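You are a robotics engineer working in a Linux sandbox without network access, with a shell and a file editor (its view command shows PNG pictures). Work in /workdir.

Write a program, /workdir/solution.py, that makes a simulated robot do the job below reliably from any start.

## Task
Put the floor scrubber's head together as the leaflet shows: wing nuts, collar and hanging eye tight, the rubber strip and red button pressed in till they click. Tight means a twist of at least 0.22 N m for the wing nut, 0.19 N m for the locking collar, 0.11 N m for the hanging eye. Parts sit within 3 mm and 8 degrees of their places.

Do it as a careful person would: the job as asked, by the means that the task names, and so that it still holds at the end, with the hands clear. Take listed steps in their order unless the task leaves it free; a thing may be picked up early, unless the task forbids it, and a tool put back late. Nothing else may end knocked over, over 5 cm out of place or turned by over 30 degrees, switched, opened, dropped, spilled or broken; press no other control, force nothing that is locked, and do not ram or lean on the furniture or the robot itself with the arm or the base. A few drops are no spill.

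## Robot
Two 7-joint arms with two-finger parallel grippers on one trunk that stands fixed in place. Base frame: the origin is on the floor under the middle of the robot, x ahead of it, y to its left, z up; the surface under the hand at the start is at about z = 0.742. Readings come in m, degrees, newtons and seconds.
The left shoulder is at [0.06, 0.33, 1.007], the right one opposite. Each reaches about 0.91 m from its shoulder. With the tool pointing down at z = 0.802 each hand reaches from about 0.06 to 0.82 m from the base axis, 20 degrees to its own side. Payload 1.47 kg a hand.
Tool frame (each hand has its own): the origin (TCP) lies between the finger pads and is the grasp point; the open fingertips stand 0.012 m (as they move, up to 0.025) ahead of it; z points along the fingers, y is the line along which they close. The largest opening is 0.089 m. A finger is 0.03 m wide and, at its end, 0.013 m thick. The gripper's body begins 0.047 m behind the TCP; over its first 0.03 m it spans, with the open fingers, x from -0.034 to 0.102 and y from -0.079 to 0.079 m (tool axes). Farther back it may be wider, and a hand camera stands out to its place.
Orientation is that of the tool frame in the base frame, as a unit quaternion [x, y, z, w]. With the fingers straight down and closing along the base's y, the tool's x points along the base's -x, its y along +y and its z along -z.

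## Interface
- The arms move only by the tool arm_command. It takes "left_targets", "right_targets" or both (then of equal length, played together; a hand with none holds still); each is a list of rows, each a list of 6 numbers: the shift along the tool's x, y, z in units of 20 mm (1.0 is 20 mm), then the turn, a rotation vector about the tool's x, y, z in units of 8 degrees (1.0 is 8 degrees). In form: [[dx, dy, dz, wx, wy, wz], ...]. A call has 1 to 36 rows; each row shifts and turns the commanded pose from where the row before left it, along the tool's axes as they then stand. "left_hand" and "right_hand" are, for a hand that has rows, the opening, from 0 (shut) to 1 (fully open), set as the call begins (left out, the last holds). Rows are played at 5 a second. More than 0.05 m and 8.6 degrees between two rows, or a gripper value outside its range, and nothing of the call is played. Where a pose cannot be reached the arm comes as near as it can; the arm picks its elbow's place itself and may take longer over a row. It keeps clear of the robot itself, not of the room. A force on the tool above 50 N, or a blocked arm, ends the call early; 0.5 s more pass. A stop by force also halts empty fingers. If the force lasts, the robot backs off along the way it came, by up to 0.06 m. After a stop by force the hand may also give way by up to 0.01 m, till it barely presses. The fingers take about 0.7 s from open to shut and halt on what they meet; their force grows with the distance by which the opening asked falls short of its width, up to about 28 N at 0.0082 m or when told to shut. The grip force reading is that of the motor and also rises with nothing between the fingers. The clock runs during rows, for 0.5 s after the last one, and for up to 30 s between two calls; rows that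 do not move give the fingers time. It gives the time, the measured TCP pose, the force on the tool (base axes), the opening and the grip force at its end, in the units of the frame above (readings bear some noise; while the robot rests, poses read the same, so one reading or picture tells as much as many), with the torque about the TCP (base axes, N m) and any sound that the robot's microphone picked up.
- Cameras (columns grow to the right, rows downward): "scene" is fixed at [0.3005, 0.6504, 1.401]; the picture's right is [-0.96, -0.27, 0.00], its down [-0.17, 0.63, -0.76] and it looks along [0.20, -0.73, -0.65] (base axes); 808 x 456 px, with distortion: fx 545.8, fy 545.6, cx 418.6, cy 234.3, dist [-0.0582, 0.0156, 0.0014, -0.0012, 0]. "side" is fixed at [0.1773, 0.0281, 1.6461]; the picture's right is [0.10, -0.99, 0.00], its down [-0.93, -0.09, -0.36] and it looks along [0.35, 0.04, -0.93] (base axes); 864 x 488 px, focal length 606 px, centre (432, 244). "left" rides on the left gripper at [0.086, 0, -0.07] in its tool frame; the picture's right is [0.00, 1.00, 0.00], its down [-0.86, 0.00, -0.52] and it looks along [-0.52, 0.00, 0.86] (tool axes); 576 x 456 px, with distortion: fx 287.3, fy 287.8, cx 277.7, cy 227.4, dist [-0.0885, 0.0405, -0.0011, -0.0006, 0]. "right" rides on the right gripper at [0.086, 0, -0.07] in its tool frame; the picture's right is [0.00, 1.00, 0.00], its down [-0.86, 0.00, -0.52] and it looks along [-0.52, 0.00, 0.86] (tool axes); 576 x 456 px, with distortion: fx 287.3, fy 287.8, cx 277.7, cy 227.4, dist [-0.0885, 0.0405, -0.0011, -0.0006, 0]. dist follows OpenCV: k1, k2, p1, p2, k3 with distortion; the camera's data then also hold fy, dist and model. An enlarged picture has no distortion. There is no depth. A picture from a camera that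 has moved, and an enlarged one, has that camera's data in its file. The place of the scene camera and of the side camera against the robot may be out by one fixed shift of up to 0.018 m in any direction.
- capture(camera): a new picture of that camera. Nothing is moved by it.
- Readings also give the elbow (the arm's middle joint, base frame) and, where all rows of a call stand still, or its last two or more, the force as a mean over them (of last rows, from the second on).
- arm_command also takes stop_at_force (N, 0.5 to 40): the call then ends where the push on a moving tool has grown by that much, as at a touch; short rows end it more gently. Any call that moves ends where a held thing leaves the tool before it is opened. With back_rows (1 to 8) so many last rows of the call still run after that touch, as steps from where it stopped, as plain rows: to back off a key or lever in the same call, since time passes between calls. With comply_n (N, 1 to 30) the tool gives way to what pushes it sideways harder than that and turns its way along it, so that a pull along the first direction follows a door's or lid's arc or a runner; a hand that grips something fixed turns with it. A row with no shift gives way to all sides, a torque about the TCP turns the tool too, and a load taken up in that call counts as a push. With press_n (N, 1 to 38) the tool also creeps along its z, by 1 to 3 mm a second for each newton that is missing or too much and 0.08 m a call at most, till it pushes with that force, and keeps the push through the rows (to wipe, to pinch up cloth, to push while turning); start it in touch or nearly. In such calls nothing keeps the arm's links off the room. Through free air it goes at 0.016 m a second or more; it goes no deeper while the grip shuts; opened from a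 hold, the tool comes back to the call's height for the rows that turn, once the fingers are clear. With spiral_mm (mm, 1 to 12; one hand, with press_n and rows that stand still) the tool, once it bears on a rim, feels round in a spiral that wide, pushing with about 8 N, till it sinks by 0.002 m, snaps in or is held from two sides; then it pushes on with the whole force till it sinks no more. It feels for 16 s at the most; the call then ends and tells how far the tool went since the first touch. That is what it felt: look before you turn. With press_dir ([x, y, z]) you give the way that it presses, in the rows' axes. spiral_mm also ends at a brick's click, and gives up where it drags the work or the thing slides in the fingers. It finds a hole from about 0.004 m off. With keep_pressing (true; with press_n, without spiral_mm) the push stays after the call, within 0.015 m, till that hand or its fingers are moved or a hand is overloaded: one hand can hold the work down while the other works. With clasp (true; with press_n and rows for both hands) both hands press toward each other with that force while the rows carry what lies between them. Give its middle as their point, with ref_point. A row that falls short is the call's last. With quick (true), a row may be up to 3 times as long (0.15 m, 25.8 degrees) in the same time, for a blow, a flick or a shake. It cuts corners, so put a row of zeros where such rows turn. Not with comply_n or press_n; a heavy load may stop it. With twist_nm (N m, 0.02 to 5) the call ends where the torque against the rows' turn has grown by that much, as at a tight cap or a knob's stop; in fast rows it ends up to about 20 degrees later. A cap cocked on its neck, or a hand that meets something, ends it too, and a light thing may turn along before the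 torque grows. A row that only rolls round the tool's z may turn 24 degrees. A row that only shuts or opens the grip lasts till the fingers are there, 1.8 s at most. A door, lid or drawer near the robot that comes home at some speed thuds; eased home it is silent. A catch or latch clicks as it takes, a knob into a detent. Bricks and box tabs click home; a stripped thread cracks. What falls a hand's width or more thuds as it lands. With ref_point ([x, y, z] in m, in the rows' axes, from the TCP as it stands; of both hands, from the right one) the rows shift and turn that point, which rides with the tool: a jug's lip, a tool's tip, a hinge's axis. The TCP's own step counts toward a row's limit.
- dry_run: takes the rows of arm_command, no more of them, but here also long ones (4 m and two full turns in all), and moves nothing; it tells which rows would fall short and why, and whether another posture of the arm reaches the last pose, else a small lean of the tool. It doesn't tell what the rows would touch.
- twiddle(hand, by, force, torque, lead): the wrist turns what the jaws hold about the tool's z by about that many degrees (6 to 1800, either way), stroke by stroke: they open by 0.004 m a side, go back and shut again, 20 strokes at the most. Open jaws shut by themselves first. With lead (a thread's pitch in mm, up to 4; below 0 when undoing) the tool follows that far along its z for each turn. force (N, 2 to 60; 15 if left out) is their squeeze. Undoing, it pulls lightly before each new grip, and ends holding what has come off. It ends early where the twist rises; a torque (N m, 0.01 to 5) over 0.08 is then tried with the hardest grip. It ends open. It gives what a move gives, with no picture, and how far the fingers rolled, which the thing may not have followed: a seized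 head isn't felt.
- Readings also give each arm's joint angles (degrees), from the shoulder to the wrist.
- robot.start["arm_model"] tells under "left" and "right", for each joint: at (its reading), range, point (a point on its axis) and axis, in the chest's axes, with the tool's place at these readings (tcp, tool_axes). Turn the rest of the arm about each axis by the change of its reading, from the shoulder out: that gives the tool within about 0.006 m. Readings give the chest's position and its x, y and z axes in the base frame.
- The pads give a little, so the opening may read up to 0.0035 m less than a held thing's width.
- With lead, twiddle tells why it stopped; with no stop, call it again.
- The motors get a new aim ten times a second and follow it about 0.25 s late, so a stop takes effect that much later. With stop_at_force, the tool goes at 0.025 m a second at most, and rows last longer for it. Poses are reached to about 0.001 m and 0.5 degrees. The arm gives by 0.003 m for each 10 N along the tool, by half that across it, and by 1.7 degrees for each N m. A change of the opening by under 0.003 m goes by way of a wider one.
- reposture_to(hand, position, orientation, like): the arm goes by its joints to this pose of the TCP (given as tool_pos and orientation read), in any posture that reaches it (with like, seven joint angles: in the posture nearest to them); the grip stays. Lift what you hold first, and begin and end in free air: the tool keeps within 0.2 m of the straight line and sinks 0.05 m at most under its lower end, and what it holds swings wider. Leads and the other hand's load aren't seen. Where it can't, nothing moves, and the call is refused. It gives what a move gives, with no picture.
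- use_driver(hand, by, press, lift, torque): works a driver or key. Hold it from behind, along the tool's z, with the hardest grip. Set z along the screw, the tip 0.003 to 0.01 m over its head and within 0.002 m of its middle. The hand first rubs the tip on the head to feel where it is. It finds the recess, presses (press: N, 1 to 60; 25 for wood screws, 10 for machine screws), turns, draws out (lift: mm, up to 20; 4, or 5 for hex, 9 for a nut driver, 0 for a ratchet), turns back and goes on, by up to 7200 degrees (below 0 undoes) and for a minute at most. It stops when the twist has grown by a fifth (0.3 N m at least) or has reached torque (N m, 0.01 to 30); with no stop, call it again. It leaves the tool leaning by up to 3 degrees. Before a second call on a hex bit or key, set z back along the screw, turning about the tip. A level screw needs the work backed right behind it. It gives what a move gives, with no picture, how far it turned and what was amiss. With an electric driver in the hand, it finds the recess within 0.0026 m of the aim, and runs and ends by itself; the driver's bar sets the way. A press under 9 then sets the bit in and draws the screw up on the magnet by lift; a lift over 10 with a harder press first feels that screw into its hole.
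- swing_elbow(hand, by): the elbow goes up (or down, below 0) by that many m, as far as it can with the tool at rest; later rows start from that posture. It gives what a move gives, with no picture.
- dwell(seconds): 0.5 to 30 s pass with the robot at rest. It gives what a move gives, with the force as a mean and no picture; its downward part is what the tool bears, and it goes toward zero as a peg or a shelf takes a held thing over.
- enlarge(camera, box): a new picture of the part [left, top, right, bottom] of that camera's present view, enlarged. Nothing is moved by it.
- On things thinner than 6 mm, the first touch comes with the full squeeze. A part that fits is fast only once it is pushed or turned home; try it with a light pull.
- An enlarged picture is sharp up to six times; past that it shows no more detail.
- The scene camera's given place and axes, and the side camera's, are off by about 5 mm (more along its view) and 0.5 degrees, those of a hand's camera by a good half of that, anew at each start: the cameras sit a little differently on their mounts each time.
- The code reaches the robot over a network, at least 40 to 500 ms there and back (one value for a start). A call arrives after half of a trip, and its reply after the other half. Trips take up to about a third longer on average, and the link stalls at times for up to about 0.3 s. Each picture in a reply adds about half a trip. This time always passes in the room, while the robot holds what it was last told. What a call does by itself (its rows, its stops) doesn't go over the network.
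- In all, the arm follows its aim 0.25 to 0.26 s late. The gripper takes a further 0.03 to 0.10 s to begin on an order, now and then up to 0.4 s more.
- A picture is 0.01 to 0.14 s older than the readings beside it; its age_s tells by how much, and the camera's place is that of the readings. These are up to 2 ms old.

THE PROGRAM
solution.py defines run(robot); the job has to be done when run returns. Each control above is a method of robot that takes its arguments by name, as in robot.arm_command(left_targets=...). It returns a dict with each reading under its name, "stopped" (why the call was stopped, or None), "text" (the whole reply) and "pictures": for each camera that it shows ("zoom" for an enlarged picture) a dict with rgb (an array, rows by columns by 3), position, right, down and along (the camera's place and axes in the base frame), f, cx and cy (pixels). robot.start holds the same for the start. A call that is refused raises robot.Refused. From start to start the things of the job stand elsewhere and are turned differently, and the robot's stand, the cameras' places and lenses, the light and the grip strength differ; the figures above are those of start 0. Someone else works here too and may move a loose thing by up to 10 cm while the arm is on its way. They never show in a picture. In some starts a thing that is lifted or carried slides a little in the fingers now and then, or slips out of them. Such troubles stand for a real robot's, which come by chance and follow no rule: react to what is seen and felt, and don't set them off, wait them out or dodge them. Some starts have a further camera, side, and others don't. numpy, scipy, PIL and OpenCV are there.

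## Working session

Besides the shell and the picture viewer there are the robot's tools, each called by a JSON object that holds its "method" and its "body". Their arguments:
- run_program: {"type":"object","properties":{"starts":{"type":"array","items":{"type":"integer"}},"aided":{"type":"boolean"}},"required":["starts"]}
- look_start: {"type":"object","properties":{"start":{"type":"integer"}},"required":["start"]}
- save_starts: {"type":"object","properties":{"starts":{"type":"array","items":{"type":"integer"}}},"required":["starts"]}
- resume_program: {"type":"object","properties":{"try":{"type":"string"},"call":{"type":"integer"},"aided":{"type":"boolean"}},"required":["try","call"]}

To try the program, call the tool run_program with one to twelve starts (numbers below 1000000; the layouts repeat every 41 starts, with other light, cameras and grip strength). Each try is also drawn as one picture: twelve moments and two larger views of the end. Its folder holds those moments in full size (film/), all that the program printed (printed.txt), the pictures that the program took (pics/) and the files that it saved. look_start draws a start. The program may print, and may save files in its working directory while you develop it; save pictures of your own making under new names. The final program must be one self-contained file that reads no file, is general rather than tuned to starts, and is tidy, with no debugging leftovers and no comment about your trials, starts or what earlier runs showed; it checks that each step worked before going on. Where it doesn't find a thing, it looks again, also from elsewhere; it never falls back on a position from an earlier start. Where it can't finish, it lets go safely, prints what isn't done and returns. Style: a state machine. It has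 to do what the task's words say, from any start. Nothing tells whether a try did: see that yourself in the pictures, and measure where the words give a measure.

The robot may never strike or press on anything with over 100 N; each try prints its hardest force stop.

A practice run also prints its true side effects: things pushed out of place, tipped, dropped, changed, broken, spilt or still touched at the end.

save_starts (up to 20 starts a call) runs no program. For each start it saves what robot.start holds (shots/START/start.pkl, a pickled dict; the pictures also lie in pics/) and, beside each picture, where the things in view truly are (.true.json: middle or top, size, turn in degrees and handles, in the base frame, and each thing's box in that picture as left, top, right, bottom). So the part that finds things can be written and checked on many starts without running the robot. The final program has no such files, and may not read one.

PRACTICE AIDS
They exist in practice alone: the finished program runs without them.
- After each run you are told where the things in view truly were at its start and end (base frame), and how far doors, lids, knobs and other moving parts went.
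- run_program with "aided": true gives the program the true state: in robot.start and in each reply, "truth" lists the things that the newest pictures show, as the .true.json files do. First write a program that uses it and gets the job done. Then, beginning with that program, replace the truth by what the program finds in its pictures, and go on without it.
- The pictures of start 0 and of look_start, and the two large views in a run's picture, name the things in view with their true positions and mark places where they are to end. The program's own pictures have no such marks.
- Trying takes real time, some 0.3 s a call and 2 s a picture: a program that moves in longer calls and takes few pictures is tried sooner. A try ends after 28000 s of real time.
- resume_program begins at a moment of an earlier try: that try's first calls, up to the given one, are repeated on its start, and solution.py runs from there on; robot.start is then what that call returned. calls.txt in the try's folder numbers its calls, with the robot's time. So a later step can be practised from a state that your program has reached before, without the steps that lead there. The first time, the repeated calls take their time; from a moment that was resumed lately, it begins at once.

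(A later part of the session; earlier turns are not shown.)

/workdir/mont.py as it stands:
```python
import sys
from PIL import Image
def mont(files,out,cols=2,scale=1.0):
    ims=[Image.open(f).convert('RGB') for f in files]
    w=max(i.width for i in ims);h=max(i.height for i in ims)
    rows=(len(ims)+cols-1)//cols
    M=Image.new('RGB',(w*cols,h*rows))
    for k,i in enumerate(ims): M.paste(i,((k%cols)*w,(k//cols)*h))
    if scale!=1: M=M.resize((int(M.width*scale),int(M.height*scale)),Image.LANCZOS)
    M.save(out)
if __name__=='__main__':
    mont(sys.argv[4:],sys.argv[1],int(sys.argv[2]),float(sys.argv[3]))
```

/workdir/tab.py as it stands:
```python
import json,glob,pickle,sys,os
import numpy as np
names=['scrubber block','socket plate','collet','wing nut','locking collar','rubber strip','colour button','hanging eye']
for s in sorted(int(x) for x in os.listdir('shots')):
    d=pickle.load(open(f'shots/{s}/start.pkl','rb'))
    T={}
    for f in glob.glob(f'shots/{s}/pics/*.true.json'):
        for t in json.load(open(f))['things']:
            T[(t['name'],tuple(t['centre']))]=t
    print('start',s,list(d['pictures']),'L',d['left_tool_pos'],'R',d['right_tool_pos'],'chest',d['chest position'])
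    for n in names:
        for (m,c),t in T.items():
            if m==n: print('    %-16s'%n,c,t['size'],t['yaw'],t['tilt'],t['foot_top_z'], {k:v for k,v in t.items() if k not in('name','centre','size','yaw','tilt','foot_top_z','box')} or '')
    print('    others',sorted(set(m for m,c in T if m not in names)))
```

View /workdir/v/a.png

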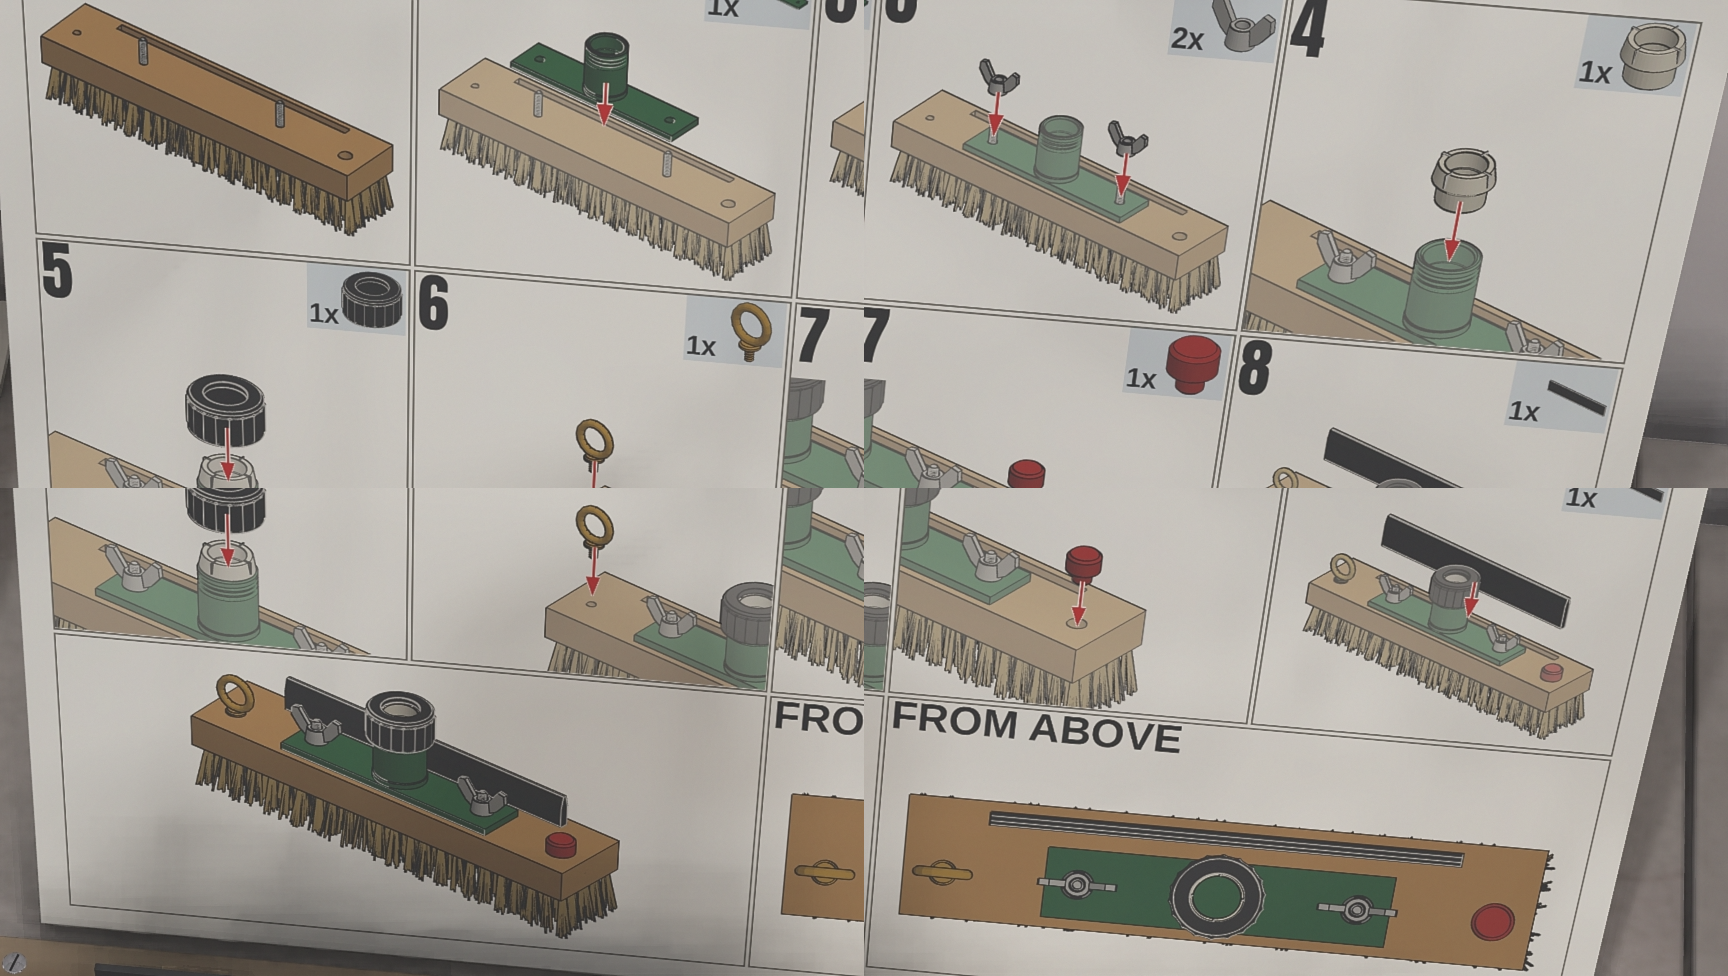

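View /workdir/v/b.png

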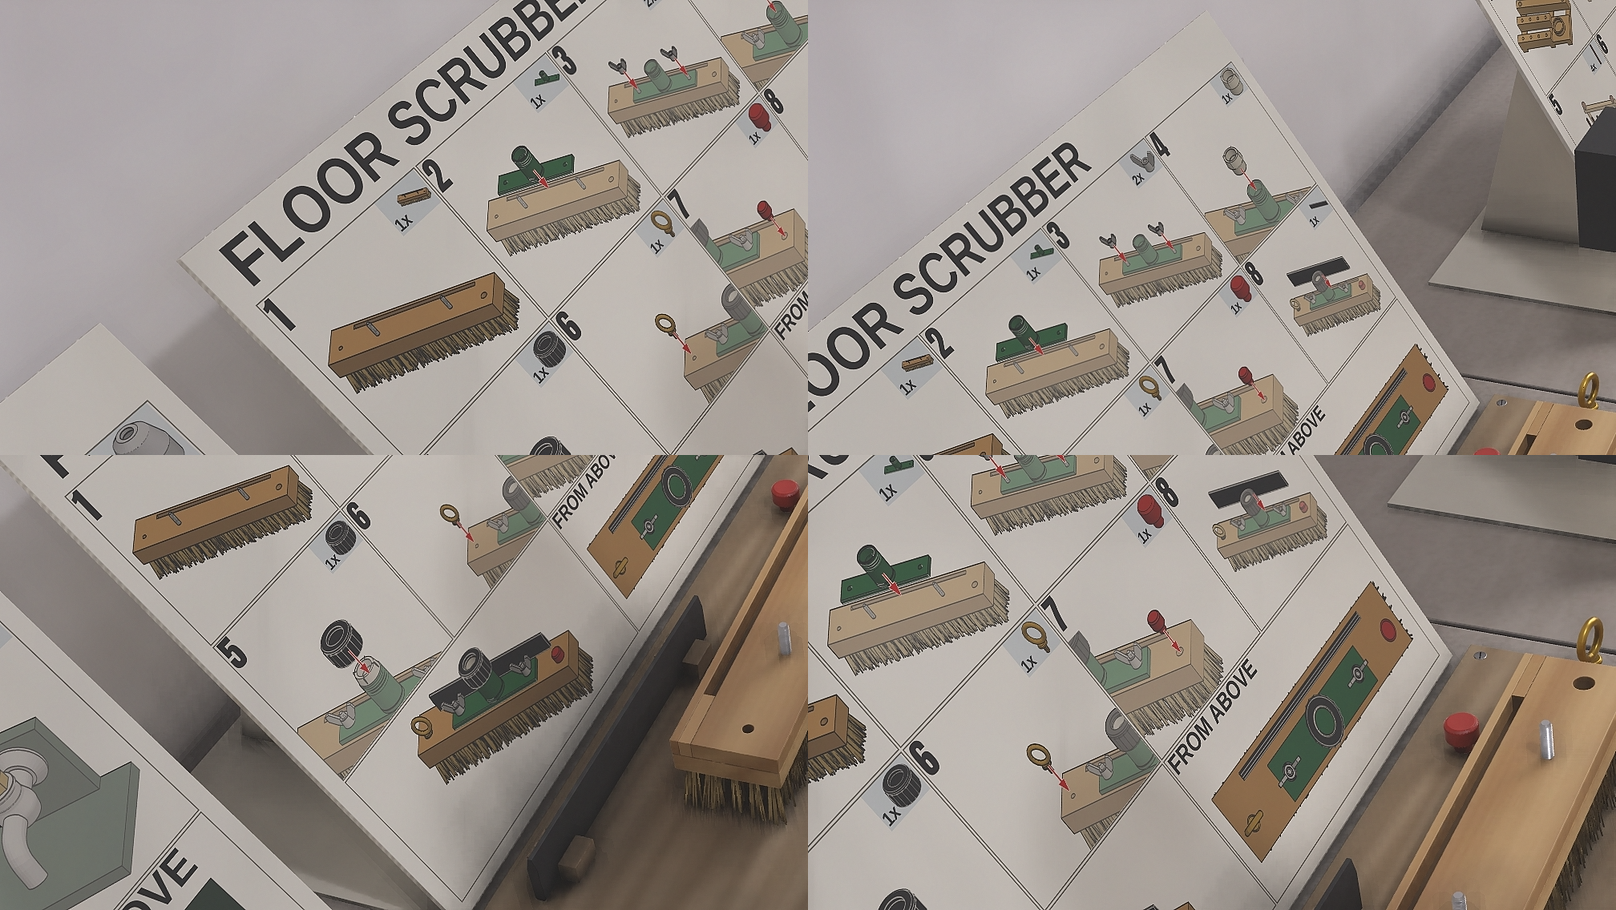

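View /workdir/v/c.png

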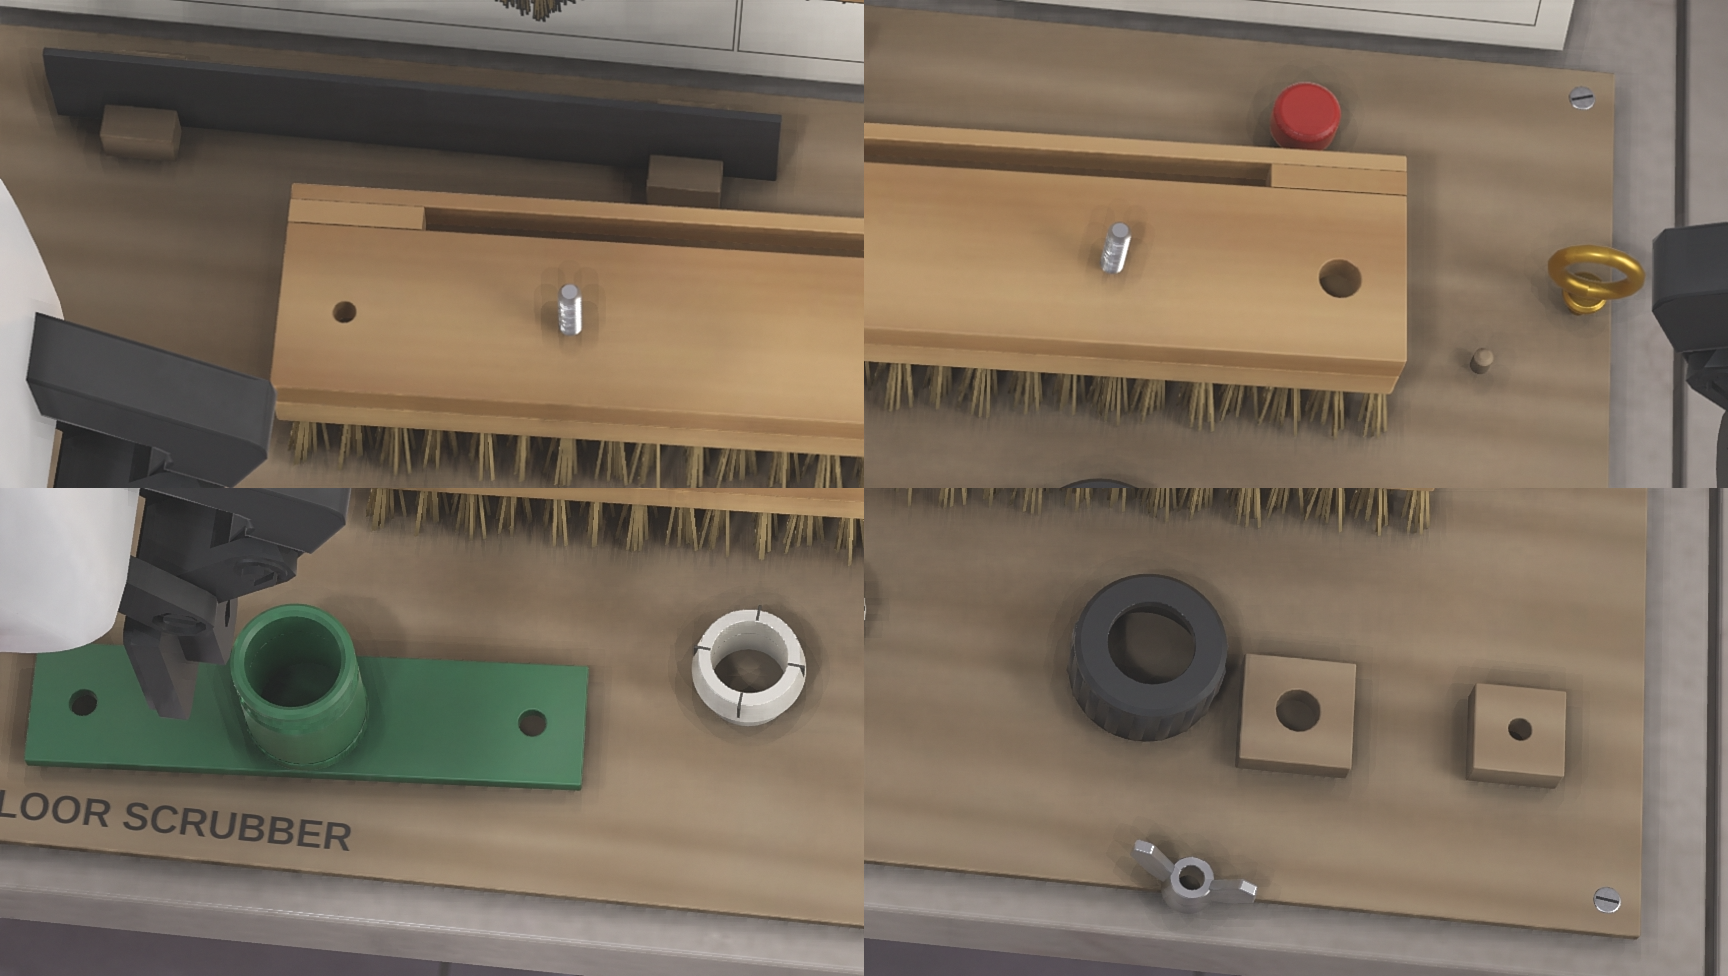

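```bash
cd /workdir
cat > lib.py <<'E'
import numpy as np, pickle, time
from scipy.spatial.transform import Rotation as Rot
DOWN=np.array([[-1.,0,0],[0,1,0],[0,0,-1]])
def rz(d): return Rot.from_euler('z',d,degrees=True).as_matrix()
def ry(d): return Rot.from_euler('y',d,degrees=True).as_matrix()
def rx(d): return Rot.from_euler('x',d,degrees=True).as_matrix()
def down(yaw=0,pitch=0,roll=0): return rz(yaw)@DOWN@ry(pitch)@rx(roll)
class Rig:
    def __init__(s,robot):
        s.r=robot; s.last=dict(robot.start); s.log=[]
    def call(s,name,**k):
        r=getattr(s.r,name)(**k)
        s.last.update(r); return r
    def pose(s,h):
        return np.array(s.last[h+'_tool_pos']),Rot.from_quat(s.last[h+'_orientation']).as_matrix()
    def rows(s,p0,R0,p1,R1,step=0.04,turn=8.0):
        rv=Rot.from_matrix(R0.T@R1).as_rotvec()
        n=int(max(1,np.ceil(np.linalg.norm(p1-p0)/step),np.ceil(np.degrees(np.linalg.norm(rv))/turn)))
        out=[]
        for i in range(n):
            Ri=R0@Rot.from_rotvec(rv*i/n).as_matrix()
            out.append([float(x) for x in np.r_[Ri.T@(p1-p0)/n/0.02,np.degrees(rv)/n/8]])
        return out
    def move(s,h,p=None,R=None,grip=None,step=0.04,turn=8.0,hold=0,**k):
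        p0,R0=s.pose(h)
        p=p0 if p is None else np.array(p,float); R=R0 if R is None else R
        rows=s.rows(p0,R0,p,R,step,turn)+[[0]*6]*hold
        if grip is not None: k[h+'_hand']=grip
        for i in range(0,len(rows),36):
            r=s.call('arm_command',**{h+'_targets':rows[i:i+36]},**k)
            if r['stopped']: break
        return r
    def err(s,h,p,R):
        p0,R0=s.pose(h)
        return np.round((p0-p)*1000,2),np.round(np.degrees(Rot.from_matrix(R0@R.T).as_rotvec()),2)
    def snap(s,cam,box=None,tag=''):
        r=s.call('capture',camera=cam) if box is None else s.call('enlarge',camera=cam,box=[float(b) for b in box])
        pic=dict(r['pictures']['zoom' if box is not None else cam])
        pic['tag']=tag; pic['cam']=cam
        if cam in('left','right'): pic['tool']=s.pose(cam); pic['width']=s.last[cam+'_gripper_width']
        pic['truth']=r.get('truth')
        s.log.append(pic); return pic
    def zoom(s,cam,P,size,tag=''):
        p,R=s.pose(cam)
        q=R.T@(np.array(P)-p)-np.array([0.086,0,-0.07])
        C=np.array([[0,1,0],[-0.8555,0,-0.5178],[-0.5178,0,0.8555]])@q
        f=287.3; u=277.7+f*C[0]/C[2]; v=227.4+f*C[1]/C[2]; h=max(38,size/2*f/C[2])
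        w=h*576/456
        return s.snap(cam,[max(0,u-w),max(0,v-h),min(576,u+w),min(456,v+h)],tag)
    def save(s,name='log.pkl'):
        pickle.dump(s.log,open(name,'wb'))
E
cat > solution.py <<'E'
import os,sys,time
import numpy as np
print(os.getcwd(),os.listdir('.'),__file__, sys.path)
sys.path.insert(0,'/workdir')
from lib import *
def run(robot):
    g=Rig(robot)
    print(robot.start.get('truth')[:1])
    t=time.time()
    p=np.array([0.5,0.2,0.92]);R=down()
    r=g.move('left',p,R); print(time.time()-t,r.keys(),r['text'],list(r.get('pictures',{})),g.err('left',p,R))
    r=g.move('left',p,R); print(time.time()-t,g.err('left',p,R))
    r=g.move('left',p,R); print(time.time()-t,g.err('left',p,R))
    r=g.call('dwell',seconds=0.5); print(time.time()-t,g.err('left',p,R),r['text'])
    r=g.call('capture',camera='left'); print(time.time()-t,r.keys(),r['text'])
    r=g.call('enlarge',camera='left',box=[200,150,392,302]); print(time.time()-t,r.keys(),r['text'])
    r=g.call('dry_run',left_targets=[[-20,0,0,0,0,0]]); print(time.time()-t,r)
    r=g.call('dry_run',left_targets=[[0,0,0,0,0,10],[0,0,0,0,0,10],[0,0,0,0,0,10]]); print(time.time()-t,r['text'])
    r=g.call('dry_run',left_targets=[[0,0,0,0,0,-10],[0,0,0,0,0,-10],[0,0,0,0,0,-10]]); print(time.time()-t,r['text'])
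    r=g.call('twiddle',hand='left',by=200,lead=1.0); print(time.time()-t,r)
E
```

```text
(no output)
```

{"method": "run_program", "body": {"starts": [0], "aided": true}}

```text
start 0: the program ran to its end; ended at 7 s after 10 calls; force stops 0; side effects: none; picture: runs/005_start0/film.png
truly, at the start (base frame, m): scrubber block middle [0.593, 0.029, 0.78], turned -88.0 degrees; socket plate middle [0.504, 0.17, 0.766], turned -87.0 degrees; collet middle [0.526, 0.054, 0.755], turned -95.0 degrees; wing nut middle [0.519, 0.286, 0.752], turned 131.0 degrees; wing nut middle [0.463, -0.052, 0.754], turned -107.0 degrees; locking collar middle [0.522, -0.036, 0.755], turned -93.0 degrees; rubber strip middle [0.66, 0.14, 0.76], turned -90.0 degrees; colour button middle [0.655, -0.084, 0.753], turned 175.0 degrees; hanging eye middle [0.612, -0.16, 0.763], turned -98.0 degrees; rail post middle [0.415, -0.238, 0.827], turned -90.0 degrees; rail post middle [0.415, -0.298, 0.827], turned -90.0 degrees; short peg middle [0.325, -0.238, 0.782], turned -90.0 degrees; short peg middle [0.325, -0.295, 0.782], turned -90.0 degrees; short peg middle [0.26, -0.238, 0.782], turned -90.0 degrees; new washer middle [0.525, 0.38, 0.757], turned -90.0 degrees; short peg middle [0.26, -0.295, 0.782], turned -90.0 degrees
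truly, at the end (base frame, m): scrubber block middle [0.593, 0.029, 0.78], turned -88.0 degrees; socket plate middle [0.504, 0.17, 0.766], turned -87.0 degrees; collet middle [0.526, 0.054, 0.755], turned -95.0 degrees; wing nut middle [0.519, 0.286, 0.752], turned 131.0 degrees; wing nut middle [0.463, -0.052, 0.754], turned -107.0 degrees; locking collar middle [0.522, -0.036, 0.755], turned -93.0 degrees; rubber strip middle [0.66, 0.14, 0.76], turned -90.0 degrees; colour button middle [0.655, -0.084, 0.753], turned 175.0 degrees; hanging eye middle [0.612, -0.16, 0.763], turned -98.0 degrees; new washer middle [0.525, 0.38, 0.757], turned -90.0 degrees; rail post middle [0.415, -0.238, 0.827], turned -90.0 degrees; rail post middle [0.415, -0.298, 0.827], turned -90.0 degrees; short peg middle [0.325, -0.238, 0.782], turned -90.0 degrees; floor scrubber leaflet middle [0.786, 0.055, 0.873], turned -90.0 degrees; short peg middle [0.325, -0.295, 0.782], turned -90.0 degrees; short peg middle [0.26, -0.238, 0.782], turned -90.0 degrees
_elbow': [0.088, -0.4269, 1.2879], 'chest position': [0.0002, 0.0001, 1.0072], 'chest axes': [[1.0, 0.0, 0.0], [0.0, 1.0, 0.0], [0.0, 0.0, 1.0]], 'fingers rolled': 0.0, 'strokes': 0, 'truth': [{'name': 'scrubber block', 'centre': [0.593, 0.029, 0.78], 'size': [0.27, 0.058, 0.072], 'yaw': -88.0, 'tilt': 0, 'foot_top_z': [0.744, 0.816]}, {'name': 'socket plate', 'centre': [0.504, 0.17, 0.766], 'size': [0.148, 0.034, 0.044], 'yaw': -87.0, 'tilt': 0, 'foot_top_z': [0.744, 0.788]}, {'name': 'collet', 'centre': [0.526, 0.054, 0.755], 'size': [0.03, 0.03, 0.021], 'yaw': -95.0, 'tilt': 0, 'foot_top_z': [0.744, 0.765]}, {'name': 'wing nut', 'centre': [0.519, 0.286, 0.752], 'size': [0.034, 0.014, 0.02], 'yaw': 131.0, 'tilt': 22, 'foot_top_z':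 [0.737, 0.767]}, {'name': 'wing nut', 'centre': [0.463, -0.052, 0.754], 'size': [0.034, 0.014, 0.02], 'yaw': -107.0, 'tilt': 0, 'foot_top_z': [0.744, 0.764]}, {'name': 'locking collar', 'centre': [0.522, -0.036, 0.755], 'size': [0.04, 0.04, 0.022], 'yaw': -93.0, 'tilt': 0, 'foot_top_z': [0.744, 0.766]}, {'name': 'rubber strip', 'centre': [0.66, 0.14, 0.76], 'size': [0.2, 0.006, 0.032], 'yaw': -90.0, 'tilt': 0, 'foot_top_z': [0.744, 0.776]}, {'name': 'colour button', 'centre': [0.655, -0.084, 0.753], 'size': [0.018, 0.018, 0.018], 'yaw': 175.0, 'tilt': 0, 'foot_top_z': [0.744, 0.762]}, {'name': 'hanging eye', 'centre': [0.612, -0.16, 0.763], 'size': [0.027, 0.012, 0.037], 'yaw': -98.0, 'tilt': 0, 'foot_top_z': [0.744, 0.781]}, {'name': 'new washer', 'centre': [0.525, 0.38, 0.757], 'size': [0.017, 0.017, 0.027], 'yaw': -90.0, 'tilt': 0, 'foot_top_z': [0.744, 0.771]}, {'name': 'rail post', 'centre': [0.415, -0.238, 0.827], 'size': [0.018, 0.018, 0.166], 'yaw': -90.0, 'tilt': 0, 'foot_top_z': [0.744, 0.91]}, {'name': 'rail post', 'centre': [0.415, -0.298, 0.827], 'size': [0.018, 0.018, 0.166], 'yaw': -90.0, 'tilt': 0, 'foot_top_z': [0.744, 0.91]}, {'name': 'short peg', 'centre': [0.325, -0.238, 0.782], 'size': [0.012, 0.012, 0.076], 'yaw': -90.0, 'tilt': 0, 'foot_top_z': [0.744, 0.82]}, {'name': 'floor scrubber leaflet', 'centre': [0.786, 0.055, 0.873], 'size': [0.42, 0.193, 0.265], 'yaw': -90.0, 'tilt': 0, 'foot_top_z': [0.74, 1.005]}, {'name': 'short peg', 'centre': [0.325, -0.295, 0.782], 'size': [0.012, 0.012, 0.076], 'yaw': -90.0, 'tilt': 0, 'foot_top_z': [0.744, 0.82]}, {'name': 'short peg', 'centre': [0.26, -0.238, 0.782], 'size': [0.012, 0.012, 0.076], 'yaw': -90.0, 'tilt': 0, 'foot_top_z': [0.744, 0.82]}], 'pictures': {}}
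```

```bash
cd /workdir; cut -c1-700 runs/005_start0/printed.txt | grep -v -E "elbow|chest|^right_|joint"; ls runs/005_start0/pics; cat runs/005_start0/calls.txt
```

```text
[{'name': 'scrubber block', 'centre': [0.593, 0.029, 0.78], 'size': [0.27, 0.058, 0.072], 'yaw': -88.0, 'tilt': 0, 'foot_top_z': [0.744, 0.816]}]
left_tool_pos: [0.4983, 0.1992, 0.921]
left_orientation: [-0.001, 1.0, 0.0, -0.002]
left_ft_force: [0.2, -0.7, -0.1]
left_moment: [-0.03, 0.04, -0.03]
left_gripper_width: 0.0886
left_finger_force: 0.0
2.3006937503814697 (array([ 0.4, -0.2, -0.5]), array([0.  , 0.  , 0.11]))
3.0536718368530273 (array([ 0.3,  1. , -0.2]), array([0., 0., 0.]))
3.976677656173706 (array([ 0.3,  0.9, -0.2]), array([0., 0., 0.])) t: 4.0
left_tool_pos: [0.5003, 0.2009, 0.9198]
left_orientation: [0.0, 1.0, 0.0, 0.0]
left_ft_force: [-0.4, 0.4, 0.4]
left_mean force: [0.13, 0.22, 0.07]
left_moment: [-0.03, 0.0, -0.02]
left_gripper_width: 0.0886
left_finger_force: 0.1
4.923142910003662 dict_keys(['stopped', 'text', 'taken', 'truth', 'pictures']) taken
5.594414472579956 dict_keys(['stopped', 'text', '2.94 times; it has an f, cx and cy of its own', 'truth', 'pictures']) 2.94 times; it has an f, cx and cy of its own
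6.0596582889556885 {'stopped': None, 'text': 'left hand would fall short: row 1 (row 1: the arm is stretched; short by 0.149 m and 0.0 degrees; no clear posture reaches the last pose from here)', 'left hand would fall short': 'row 1 (row 1: the arm is stretched; short by 0.149 m and 0.0 degrees; no clear posture reaches the last pose from here)', 'truth': [{'name': 'scrubber block', 'centre': [0.593, 0.029, 0.78], 'size': [0.27, 0.058, 0.072], 'yaw': -88.0, 'tilt': 0, 'foot_top_z': [0.744, 0.816]}, {'name': 'socket plate', 'centre': [0.504, 0.17, 0.766], 'size': [0.148, 0.034, 0.044], 'yaw': -87.0, 'tilt': 0, 'foot_top_z': [0.744, 0.788]}, {'name': 'collet', 'centre': [0.526, 0.054, 0.755], 
6.742196083068848 every row is in reach
000_left.json
000_left.png
000_right.json
000_right.png
000_scene.json
000_scene.png
000_side.json
000_side.png
005_left.json
005_left.png
006_zoom.json
006_zoom.png
1 1.4 s arm_command
2 2.2 s arm_command
3 3.0 s arm_command
4 4.0 s dwell
5 4.1 s capture
6 4.2 s enlarge
7 4.3 s dry_run
8 4.4 s dry_run
9 4.4 s dry_run
10 7.1 s twiddle
```

```bash
cd /workdir; grep -n -E "^[0-9]+\.[0-9]+ " runs/005_start0/printed.txt | cut -c1-1200 | tail -3; sed -n 1,30p runs/005_start0/printed.txt | cut -c1-600 | grep -v right_; cat runs/005_start0/pics/005_left.json runs/005_start0/pics/006_zoom.json; python3 mont.py v/a.png 2 1 runs/005_start0/pics/005_left.png runs/005_start0/pics/006_zoom.png
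```

```text
49:6.539558172225952 left hand would fall short: row 1, 2, 3 (row 1: joint 7 at its end (1 is at the shoulder); short by 0.0 m and 16.0 degrees; another posture of the arm reaches the last pose)
50:6.742196083068848 every row is in reach
51:9.52959942817688 {'stopped': 'the jaws are shut, and hold nothing', 'text': 't: 7.1\nleft_tool_pos: [0.5003, 0.2009, 0.9198]\nleft_orientation: [0.0, 1.0, 0.0, 0.0]\nleft_ft_force: [-0.8, -0.1, 0.7]\nleft_mean force: [-0.19, 0.08, 0.05]\nleft_moment: [0.01, -0.04, -0.01]\nleft_gripper_width: 0.0002\nleft_finger_force: 22.7\nleft_joint angles: [36.8, 1.1, -20.6, 124.0, 0.5, 55.1, -164.0]\nleft_elbow: [0.1153, 0.312, 1.2982]\nright_tool_pos: [0.4299, -0.1718, 1.0784]\nright_orientation: [0.0, 1.0, 0.0, 0.001]\nright_ft_force: [0.4, -0.4, 0.0]\nright_mean force: [0.06, 0.0, 0.16]\nright_moment: [-0.05, 0.0, 0.0]\nright_gripper_width: 0.0888\nright_finger_force: 0.0\nright_joint angles: [84.0, -25.1, -48.6, 113.4, -18.7, 84.1, -139.8]\nright_elbow: [0.088, -0.4269, 1.2879]\nchest position: [0.0002, 0.0001, 1.0072]\nchest axes: [[1.0, 0.0, 0.0], [0.0, 1.0, 0.0], [0.0, 0.0, 1.0]]\nfingers rolled: 0.0\nstrokes: 0\nstopped: the jaws are shut, and hold nothing', 't': 7.1, 'left_tool_pos': [0.5003, 0.2009, 0.9198], 'left_orientation': [0.0, 1.0, 0.0, 0.0], 'left_ft_force': [-0.8, -0.1, 0.7], 'left_mean force': [-0.19, 0.08, 0.05], 'left_moment': [0.01, -0.04, -0.01], 'left_gripper_width':
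[{'name': 'scrubber block', 'centre': [0.593, 0.029, 0.78], 'size': [0.27, 0.058, 0.072], 'yaw': -88.0, 'tilt': 0, 'foot_top_z': [0.744, 0.816]}]
left_tool_pos: [0.4983, 0.1992, 0.921]
left_orientation: [-0.001, 1.0, 0.0, -0.002]
left_ft_force: [0.2, -0.7, -0.1]
left_moment: [-0.03, 0.04, -0.03]
left_gripper_width: 0.0886
left_finger_force: 0.0
left_joint angles: [37.0, 0.9, -20.5, 123.9, 0.4, 55.4, -163.6]
left_elbow: [0.1159, 0.3129, 1.3006]
left joints allow a turn about the tool's z of: [10.0, -330.0]
chest position: [0.0002, 0.0001, 1.0072]
chest axes: [[1.0, 0.0, 0.0], [0.0, 1.0, 0.0], [0.0, 0.0, 1.0]] [] (array([-1.7, -0.8,  1. ]), array([0.  , 0.23, 0.11]))
2.3006937503814697 (array([ 0.4, -0.2, -0.5]), array([0.  , 0.  , 0.11]))
3.0536718368530273 (array([ 0.3,  1. , -0.2]), array([0., 0., 0.]))
3.976677656173706 (array([ 0.3,  0.9, -0.2]), array([0., 0., 0.])) t: 4.0
left_tool_pos: [0.5003, 0.2009, 0.9198]
left_orientation: [0.0, 1.0, 0.0, 0.0]
left_ft_force: [-0.4, 0.4, 0.4]
left_mean force: [0.13, 0.22, 0.07]
left_moment: [-0.03, 0.0, -0.02]
{"position": [0.4137, 0.2014, 0.99], "right": [-0.0012, 1.0, 0.0013], "down": [0.8555, 0.0003, 0.5177], "along": [0.5177, 0.0017, -0.8555], "f": 287.3, "cx": 277.7, "cy": 227.4, "fy": 287.8, "dist": [-0.0885, 0.0405, -0.0011, -0.0006, 0], "model": "radial", "age_s": 0.121}{"position": [0.4137, 0.2014, 0.99], "right": [-0.0012, 1.0, 0.0013], "down": [0.8555, 0.0003, 0.5177], "along": [0.5177, 0.0017, -0.8555], "f": 843.7, "cx": 232.1, "cy": 230.9, "age_s": 0.121}
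```

View /workdir/v/a.png

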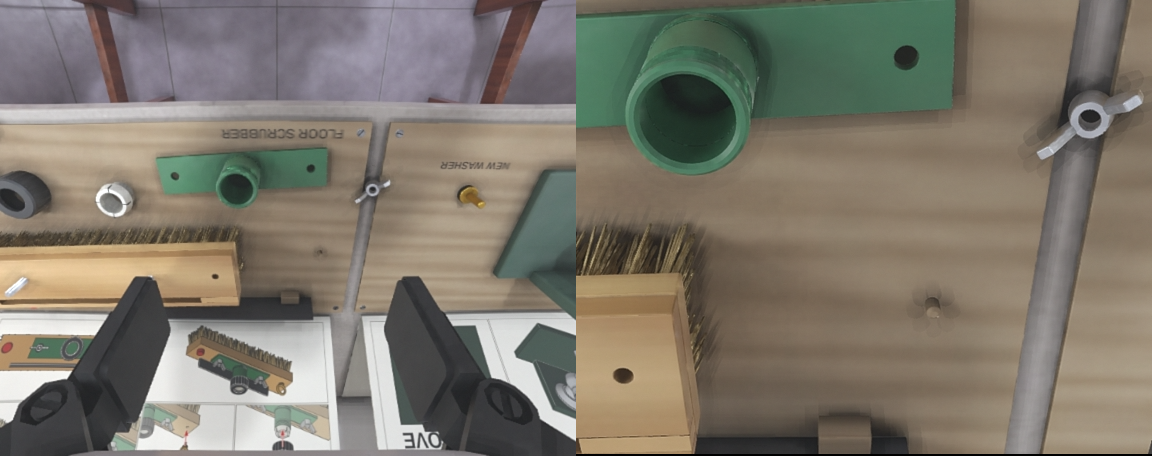

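```bash
cd /workdir; cat > solution.py <<'E'
import os,sys,time
import numpy as np
sys.path.insert(0,'/workdir')
from lib import *
def run(robot):
    g=Rig(robot)
    T={}
    for t in robot.start['truth']: T.setdefault(t['name'],[]).append(np.array(t['centre']))
    B=T['scrubber block'][0]; u=np.array([np.cos(np.radians(-88)),np.sin(np.radians(-88)),0])
    items={'plate':(T['socket plate'][0],0.06),'platew':(T['socket plate'][0],0.14),'collet':(T['collet'][0],0.04),'collar':(T['locking collar'][0],0.05),
      'nutL':(T['wing nut'][0],0.04),'nutR':(T['wing nut'][1],0.04),'button':(T['colour button'][0],0.03),'eye':(T['hanging eye'][0],0.045),
      'blockL':(B-0.09*u+[0,0,0.015],0.09),'blockR':(B+0.09*u+[0,0,0.015],0.09),'stripL':(T['rubber strip'][0]+[0,0.07,0],0.07),'hold':(np.array([0.505,-0.1,0.75]),0.09)}
    def view(h,p,R,names):
        p=np.array(p)
        r=g.move(h,p,R); e0=g.err(h,p,R)
        g.call('dwell',seconds=0.5); e1=g.err(h,p,R)
        g.call('dwell',seconds=0.5); e2=g.err(h,p,R)
        print(h,p,r['stopped'],e0,e1,e2,g.last[h+'_joint angles'])
        g.snap(h,tag='full'); g.snap(h,[0,0,576,456],tag='wide')
        for n in names:
            try: g.zoom(h,*items[n],tag=n)
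            except robot.Refused as e: print('refused',n,e)
    g.move('right',[0.35,-0.4,1.1])
    L=['plate','platew','collet','nutL','blockL','stripL']
    view('left',[0.52,0.15,0.92],down(0),L)
    view('left',[0.46,0.15,0.86],down(0,-30),L)
    view('left',[0.54,0.15,0.92],down(45),L)
    view('left',[0.55,0.15,0.92],down(90),L)
    view('left',[0.55,0.15,0.92],down(135,15),L)
    view('left',[0.55,0.15,0.93],down(180),L)
    view('left',[0.55,0.15,0.93],down(225),L)
    view('left',[0.55,0.20,0.90],down(270,-15),L)
    g.snap('scene');g.snap('side')
    g.move('left',[0.45,0.3,1.0],down(135));g.move('left',[0.35,0.4,1.1],down(10))
    L=['collet','collar','nutR','button','eye','blockR','hold']
    g.move('right',[0.5,-0.1,1.1])
    view('right',[0.55,-0.06,0.92],down(0),L)
    view('right',[0.42,-0.04,0.84],down(0,-30),L)
    view('right',[0.55,-0.06,0.92],down(-45),L)
    view('right',[0.58,-0.06,0.90],down(-90,-15),L)
    view('right',[0.55,-0.08,0.92],down(-135,15),L)
    view('right',[0.55,-0.08,0.93],down(-180),L)
    view('right',[0.58,-0.08,0.93],down(-225),L)
    view('right',[0.62,-0.12,0.88],down(-270,-10),L)
    g.save()
E
python3 - <<'E'
import sys; sys.path.insert(0,'/workdir')
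from lib import *
print(down(0,-30)[:,2], down(0,-30)[:,0])
E
```

```text
[ 0.5        0.        -0.8660254] [-0.8660254  0.        -0.5      ]
```

{"method": "run_program", "body": {"starts": [0], "aided": true}}

```text
start 0: the program ran to its end; ended at 92 s after 190 calls; force stops 0; side effects: none; picture: runs/006_start0/film.png
truly, at the start (base frame, m): scrubber block middle [0.593, 0.029, 0.78], turned -88.0 degrees; socket plate middle [0.504, 0.17, 0.766], turned -87.0 degrees; collet middle [0.526, 0.054, 0.755], turned -95.0 degrees; wing nut middle [0.519, 0.286, 0.752], turned 131.0 degrees; wing nut middle [0.463, -0.052, 0.754], turned -107.0 degrees; locking collar middle [0.522, -0.036, 0.755], turned -93.0 degrees; rubber strip middle [0.66, 0.14, 0.76], turned -90.0 degrees; colour button middle [0.655, -0.084, 0.753], turned 175.0 degrees; hanging eye middle [0.612, -0.16, 0.763], turned -98.0 degrees; rail post middle [0.415, -0.238, 0.827], turned -90.0 degrees; rail post middle [0.415, -0.298, 0.827], turned -90.0 degrees; short peg middle [0.325, -0.238, 0.782], turned -90.0 degrees; short peg middle [0.325, -0.295, 0.782], turned -90.0 degrees; short peg middle [0.26, -0.238, 0.782], turned -90.0 degrees; new washer middle [0.525, 0.38, 0.757], turned -90.0 degrees; short peg middle [0.26, -0.295, 0.782], turned -90.0 degrees
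truly, at the end (base frame, m): scrubber block middle [0.593, 0.029, 0.78], turned -88.0 degrees; socket plate middle [0.504, 0.17, 0.766], turned -87.0 degrees; collet middle [0.526, 0.054, 0.755], turned -95.0 degrees; wing nut middle [0.519, 0.286, 0.752], turned 131.0 degrees; wing nut middle [0.463, -0.052, 0.754], turned -107.0 degrees; locking collar middle [0.522, -0.036, 0.755], turned -93.0 degrees; rubber strip middle [0.66, 0.14, 0.76], turned -90.0 degrees; colour button middle [0.655, -0.084, 0.753], turned 175.0 degrees; hanging eye middle [0.612, -0.16, 0.763], turned -98.0 degrees; rail post middle [0.415, -0.238, 0.827], turned -90.0 degrees; floor scrubber leaflet middle [0.786, 0.055, 0.873], turned -90.0 degrees; rail post middle [0.415, -0.298, 0.827], turned -90.0 degrees; cross handle middle [0.562, 0.515, 0.888], turned -90.0 degrees; short peg middle [0.325, -0.238, 0.782], turned -90.0 degrees; short peg middle [0.325, -0.295, 0.782], turned -90.0 degrees; new washer middle [0.525, 0.38, 0.757], turned -90.0 degrees
,  1.1, -0.1]), array([-0.04,  0.11,  0.13])) (array([-0.7,  1. , -0.2]), array([-0.04,  0.11,  0.03])) (array([-0.7,  1. , -0.3]), array([-0.04,  0.11,  0.03])) [45.7, 13.1, -27.7, 108.6, 7.1, 60.1, 60.1]
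left [0.55 0.2  0.9 ] None (array([ 1.3, -2. , -1. ]), array([-0.11, -0.16,  0.02])) (array([ 1.2, -1.8, -1.2]), array([-0.03, -0.1 , -0.15])) (array([ 1.2, -1.8, -1.2]), array([-0.03, -0.1 , -0.15])) [39.4, 11.8, -31.3, 117.2, 26.4, 53.3, 82.6]
right [ 0.55 -0.06  0.92] None (array([ 0.6,  0.5, -1.4]), array([-0.11,  0.  ,  0.  ])) (array([ 1.7,  0.2, -1.5]), array([ 0.  , -0.11,  0.  ])) (array([ 1.7,  0.1, -1.5]), array([ 0.  , -0.11,  0.  ])) [75.2, 31.5, -56.8, 98.3, 28.5, 66.0, -169.8]
right [ 0.42 -0.04  0.84] None (array([-4.3,  2.8,  2. ]), array([ 0.06,  0.34, -0.22])) (array([-4.5,  2.8,  1.9]), array([ 0.14,  0.34, -0.08])) (array([-4.5,  2.8,  1.9]), array([ 0.14,  0.34, -0.08])) [131.2, 24.6, -82.7, 147.8, 6.2, 10.1, -132.3]
right [ 0.55 -0.06  0.92] None (array([2.4, 1.1, 1.2]), array([-0.15, -0.06, -0.03])) (array([2.2, 1.3, 1.2]), array([-0.15, -0.06, -0.03])) (array([2.2, 1.4, 1.2]), array([-0.15, -0.06, -0.03])) [76.8, 33.0, -59.4, 97.6, 30.3, 67.2, -125.8]
right [ 0.58 -0.06  0.9 ] None (array([ 0.1, -1.1,  0. ]), array([-0.11, -0.14,  0.18])) (array([-0.1, -1.1,  0. ]), array([ 0.05, -0.12,  0.34])) (array([-0.1, -1.1,  0. ]), array([ 0.05, -0.12,  0.34])) [75.1, 51.2, -65.2, 82.5, 31.6, 78.0, -79.9]
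refused collet -72.95705217148391 is not a number from 0 to 456
right [ 0.55 -0.08  0.92] None (array([-0.4, -0.2, -2.6]), array([-0.08,  0.07, -0.56])) (array([-0.6, -0.5, -2.3]), array([-0.19,  0.01, -0.43])) (array([-0.6, -0.5, -2.3]), array([-0.08,  0.05, -0.41])) [95.7, 36.3, -80.7, 115.1, 53.5, 55.1, -54.0]
right [ 0.55 -0.08  0.93] None (array([0.8, 0.9, 0.9]), array([ 0.  , -0.11,  0.23])) (array([0.7, 0.9, 1. ]), array([ 0.  , -0.11,  0.34])) (array([0.7, 0.9, 1. ]), array([ 0.  , -0.11,  0.34])) [86.5, 48.6, -81.7, 97.8, 49.2, 78.6, -4.3]
right [ 0.58 -0.08  0.93] None (array([ 1.2, -1.6, -0.1]), array([ 0.19,  0.17, -0.28])) (array([ 0.7, -1.5, -0.3]), array([-0.06,  0.15, -0.18])) (array([ 0.7, -1.5, -0.3]), array([-0.06,  0.15, -0.18])) [79.7, 56.1, -83.5, 89.9, 55.9, 84.7, 38.6]
right [ 0.62 -0.12  0.88] None (array([-1.5, -0.4,  1.5]), array([-0.1 ,  0.18, -0.23])) (array([-1.7,  0. ,  2. ]), array([-0.1 ,  0.17, -0.07])) (array([-1.7,  0. ,  2. ]), array([-0.1 ,  0.17, -0.07])) [69.8, 59.4, -79.6, 91.7, 68.7, 83.2, 72.4]
```

```bash
cd /workdir; sed -e 's/array//g' runs/006_start0/printed.txt | cut -c1-260
```

```text
left [0.52 0.15 0.92] None (([ 0.6, -0.9,  0.9]), ([0., 0., 0.])) (([ 0.5, -0.9,  0.8]), ([0., 0., 0.])) (([ 0.5, -0.9,  0.8]), ([0., 0., 0.])) [38.2, 7.8, -17.4, 115.8, 2.8, 56.8, -160.6]
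left [0.46 0.15 0.86] None (([-0.9, -2. ,  1.3]), ([ 0.19, -0.27,  0.17])) (([-0.6, -1.8,  0.9]), ([ 0.08, -0.13,  0.14])) (([-0.5, -1.8,  0.9]), ([ 0.08, -0.13,  0.14])) [32.6, -5.5, -10.2, 150.4, -60.8, 13.8, -100.6]
left [0.54 0.15 0.92] None (([ 1.4,  3.9, -2.2]), ([-0.15,  0.06, -0.33])) (([ 1.7,  3.6, -2. ]), ([-0.11, -0.04, -0.18])) (([ 1.7,  3.6, -2. ]), ([-0.11, -0.04, -0.18])) [33.2, 11.1, -14.0, 112.0, 3.3, 57.2, -117.5]
left [0.55 0.15 0.92] None (([-0.8, -1.6,  0.7]), ([0.  , 0.16, 0.08])) (([-0.8, -1.6,  1. ]), ([-0.08,  0.08,  0.  ])) (([-0.8, -1.6,  0.9]), ([-0.08,  0.08,  0.  ])) [35.8, 12.9, -16.7, 109.2, 4.4, 58.6, -72.8]
left [0.55 0.15 0.92] None (([-0.1,  1.4,  0.2]), ([-0.15,  0.26,  0.01])) (([0. , 1.1, 0.4]), ([-0.14,  0.25, -0.1 ])) (([0. , 1.1, 0.4]), ([-0.14,  0.25, -0.1 ])) [36.3, 4.8, -18.5, 123.8, 13.5, 39.2, -36.6]
left [0.55 0.15 0.93] None (([ 0.3, -0.4, -0.9]), ([ 0.23, -0.34,  0.11])) (([ 0.2, -0.4, -0.9]), ([ 0.23, -0.34,  0.  ])) (([ 0.2, -0.4, -0.9]), ([ 0.23, -0.34,  0.  ])) [39.7, 12.5, -20.8, 108.9, 4.8, 59.2, 16.9]
left [0.55 0.15 0.93] None (([-0.7,  1.1, -0.1]), ([-0.04,  0.11,  0.13])) (([-0.7,  1. , -0.2]), ([-0.04,  0.11,  0.03])) (([-0.7,  1. , -0.3]), ([-0.04,  0.11,  0.03])) [45.7, 13.1, -27.7, 108.6, 7.1, 60.1, 60.1]
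left [0.55 0.2  0.9 ] None (([ 1.3, -2. , -1. ]), ([-0.11, -0.16,  0.02])) (([ 1.2, -1.8, -1.2]), ([-0.03, -0.1 , -0.15])) (([ 1.2, -1.8, -1.2]), ([-0.03, -0.1 , -0.15])) [39.4, 11.8, -31.3, 117.2, 26.4, 53.3, 82.6]
right [ 0.55 -0.06  0.92] None (([ 0.6,  0.5, -1.4]), ([-0.11,  0.  ,  0.  ])) (([ 1.7,  0.2, -1.5]), ([ 0.  , -0.11,  0.  ])) (([ 1.7,  0.1, -1.5]), ([ 0.  , -0.11,  0.  ])) [75.2, 31.5, -56.8, 98.3, 28.5, 66.0, -169.8]
right [ 0.42 -0.04  0.84] None (([-4.3,  2.8,  2. ]), ([ 0.06,  0.34, -0.22])) (([-4.5,  2.8,  1.9]), ([ 0.14,  0.34, -0.08])) (([-4.5,  2.8,  1.9]), ([ 0.14,  0.34, -0.08])) [131.2, 24.6, -82.7, 147.8, 6.2, 10.1, -132.3]
right [ 0.55 -0.06  0.92] None (([2.4, 1.1, 1.2]), ([-0.15, -0.06, -0.03])) (([2.2, 1.3, 1.2]), ([-0.15, -0.06, -0.03])) (([2.2, 1.4, 1.2]), ([-0.15, -0.06, -0.03])) [76.8, 33.0, -59.4, 97.6, 30.3, 67.2, -125.8]
right [ 0.58 -0.06  0.9 ] None (([ 0.1, -1.1,  0. ]), ([-0.11, -0.14,  0.18])) (([-0.1, -1.1,  0. ]), ([ 0.05, -0.12,  0.34])) (([-0.1, -1.1,  0. ]), ([ 0.05, -0.12,  0.34])) [75.1, 51.2, -65.2, 82.5, 31.6, 78.0, -79.9]
refused collet -72.95705217148391 is not a number from 0 to 456
right [ 0.55 -0.08  0.92] None (([-0.4, -0.2, -2.6]), ([-0.08,  0.07, -0.56])) (([-0.6, -0.5, -2.3]), ([-0.19,  0.01, -0.43])) (([-0.6, -0.5, -2.3]), ([-0.08,  0.05, -0.41])) [95.7, 36.3, -80.7, 115.1, 53.5, 55.1, -54.0]
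right [ 0.55 -0.08  0.93] None (([0.8, 0.9, 0.9]), ([ 0.  , -0.11,  0.23])) (([0.7, 0.9, 1. ]), ([ 0.  , -0.11,  0.34])) (([0.7, 0.9, 1. ]), ([ 0.  , -0.11,  0.34])) [86.5, 48.6, -81.7, 97.8, 49.2, 78.6, -4.3]
right [ 0.58 -0.08  0.93] None (([ 1.2, -1.6, -0.1]), ([ 0.19,  0.17, -0.28])) (([ 0.7, -1.5, -0.3]), ([-0.06,  0.15, -0.18])) (([ 0.7, -1.5, -0.3]), ([-0.06,  0.15, -0.18])) [79.7, 56.1, -83.5, 89.9, 55.9, 84.7, 38.6]
right [ 0.62 -0.12  0.88] None (([-1.5, -0.4,  1.5]), ([-0.1 ,  0.18, -0.23])) (([-1.7,  0. ,  2. ]), ([-0.1 ,  0.17, -0.07])) (([-1.7,  0. ,  2. ]), ([-0.1 ,  0.17, -0.07])) [69.8, 59.4, -79.6, 91.7, 68.7, 83.2, 72.4]
```

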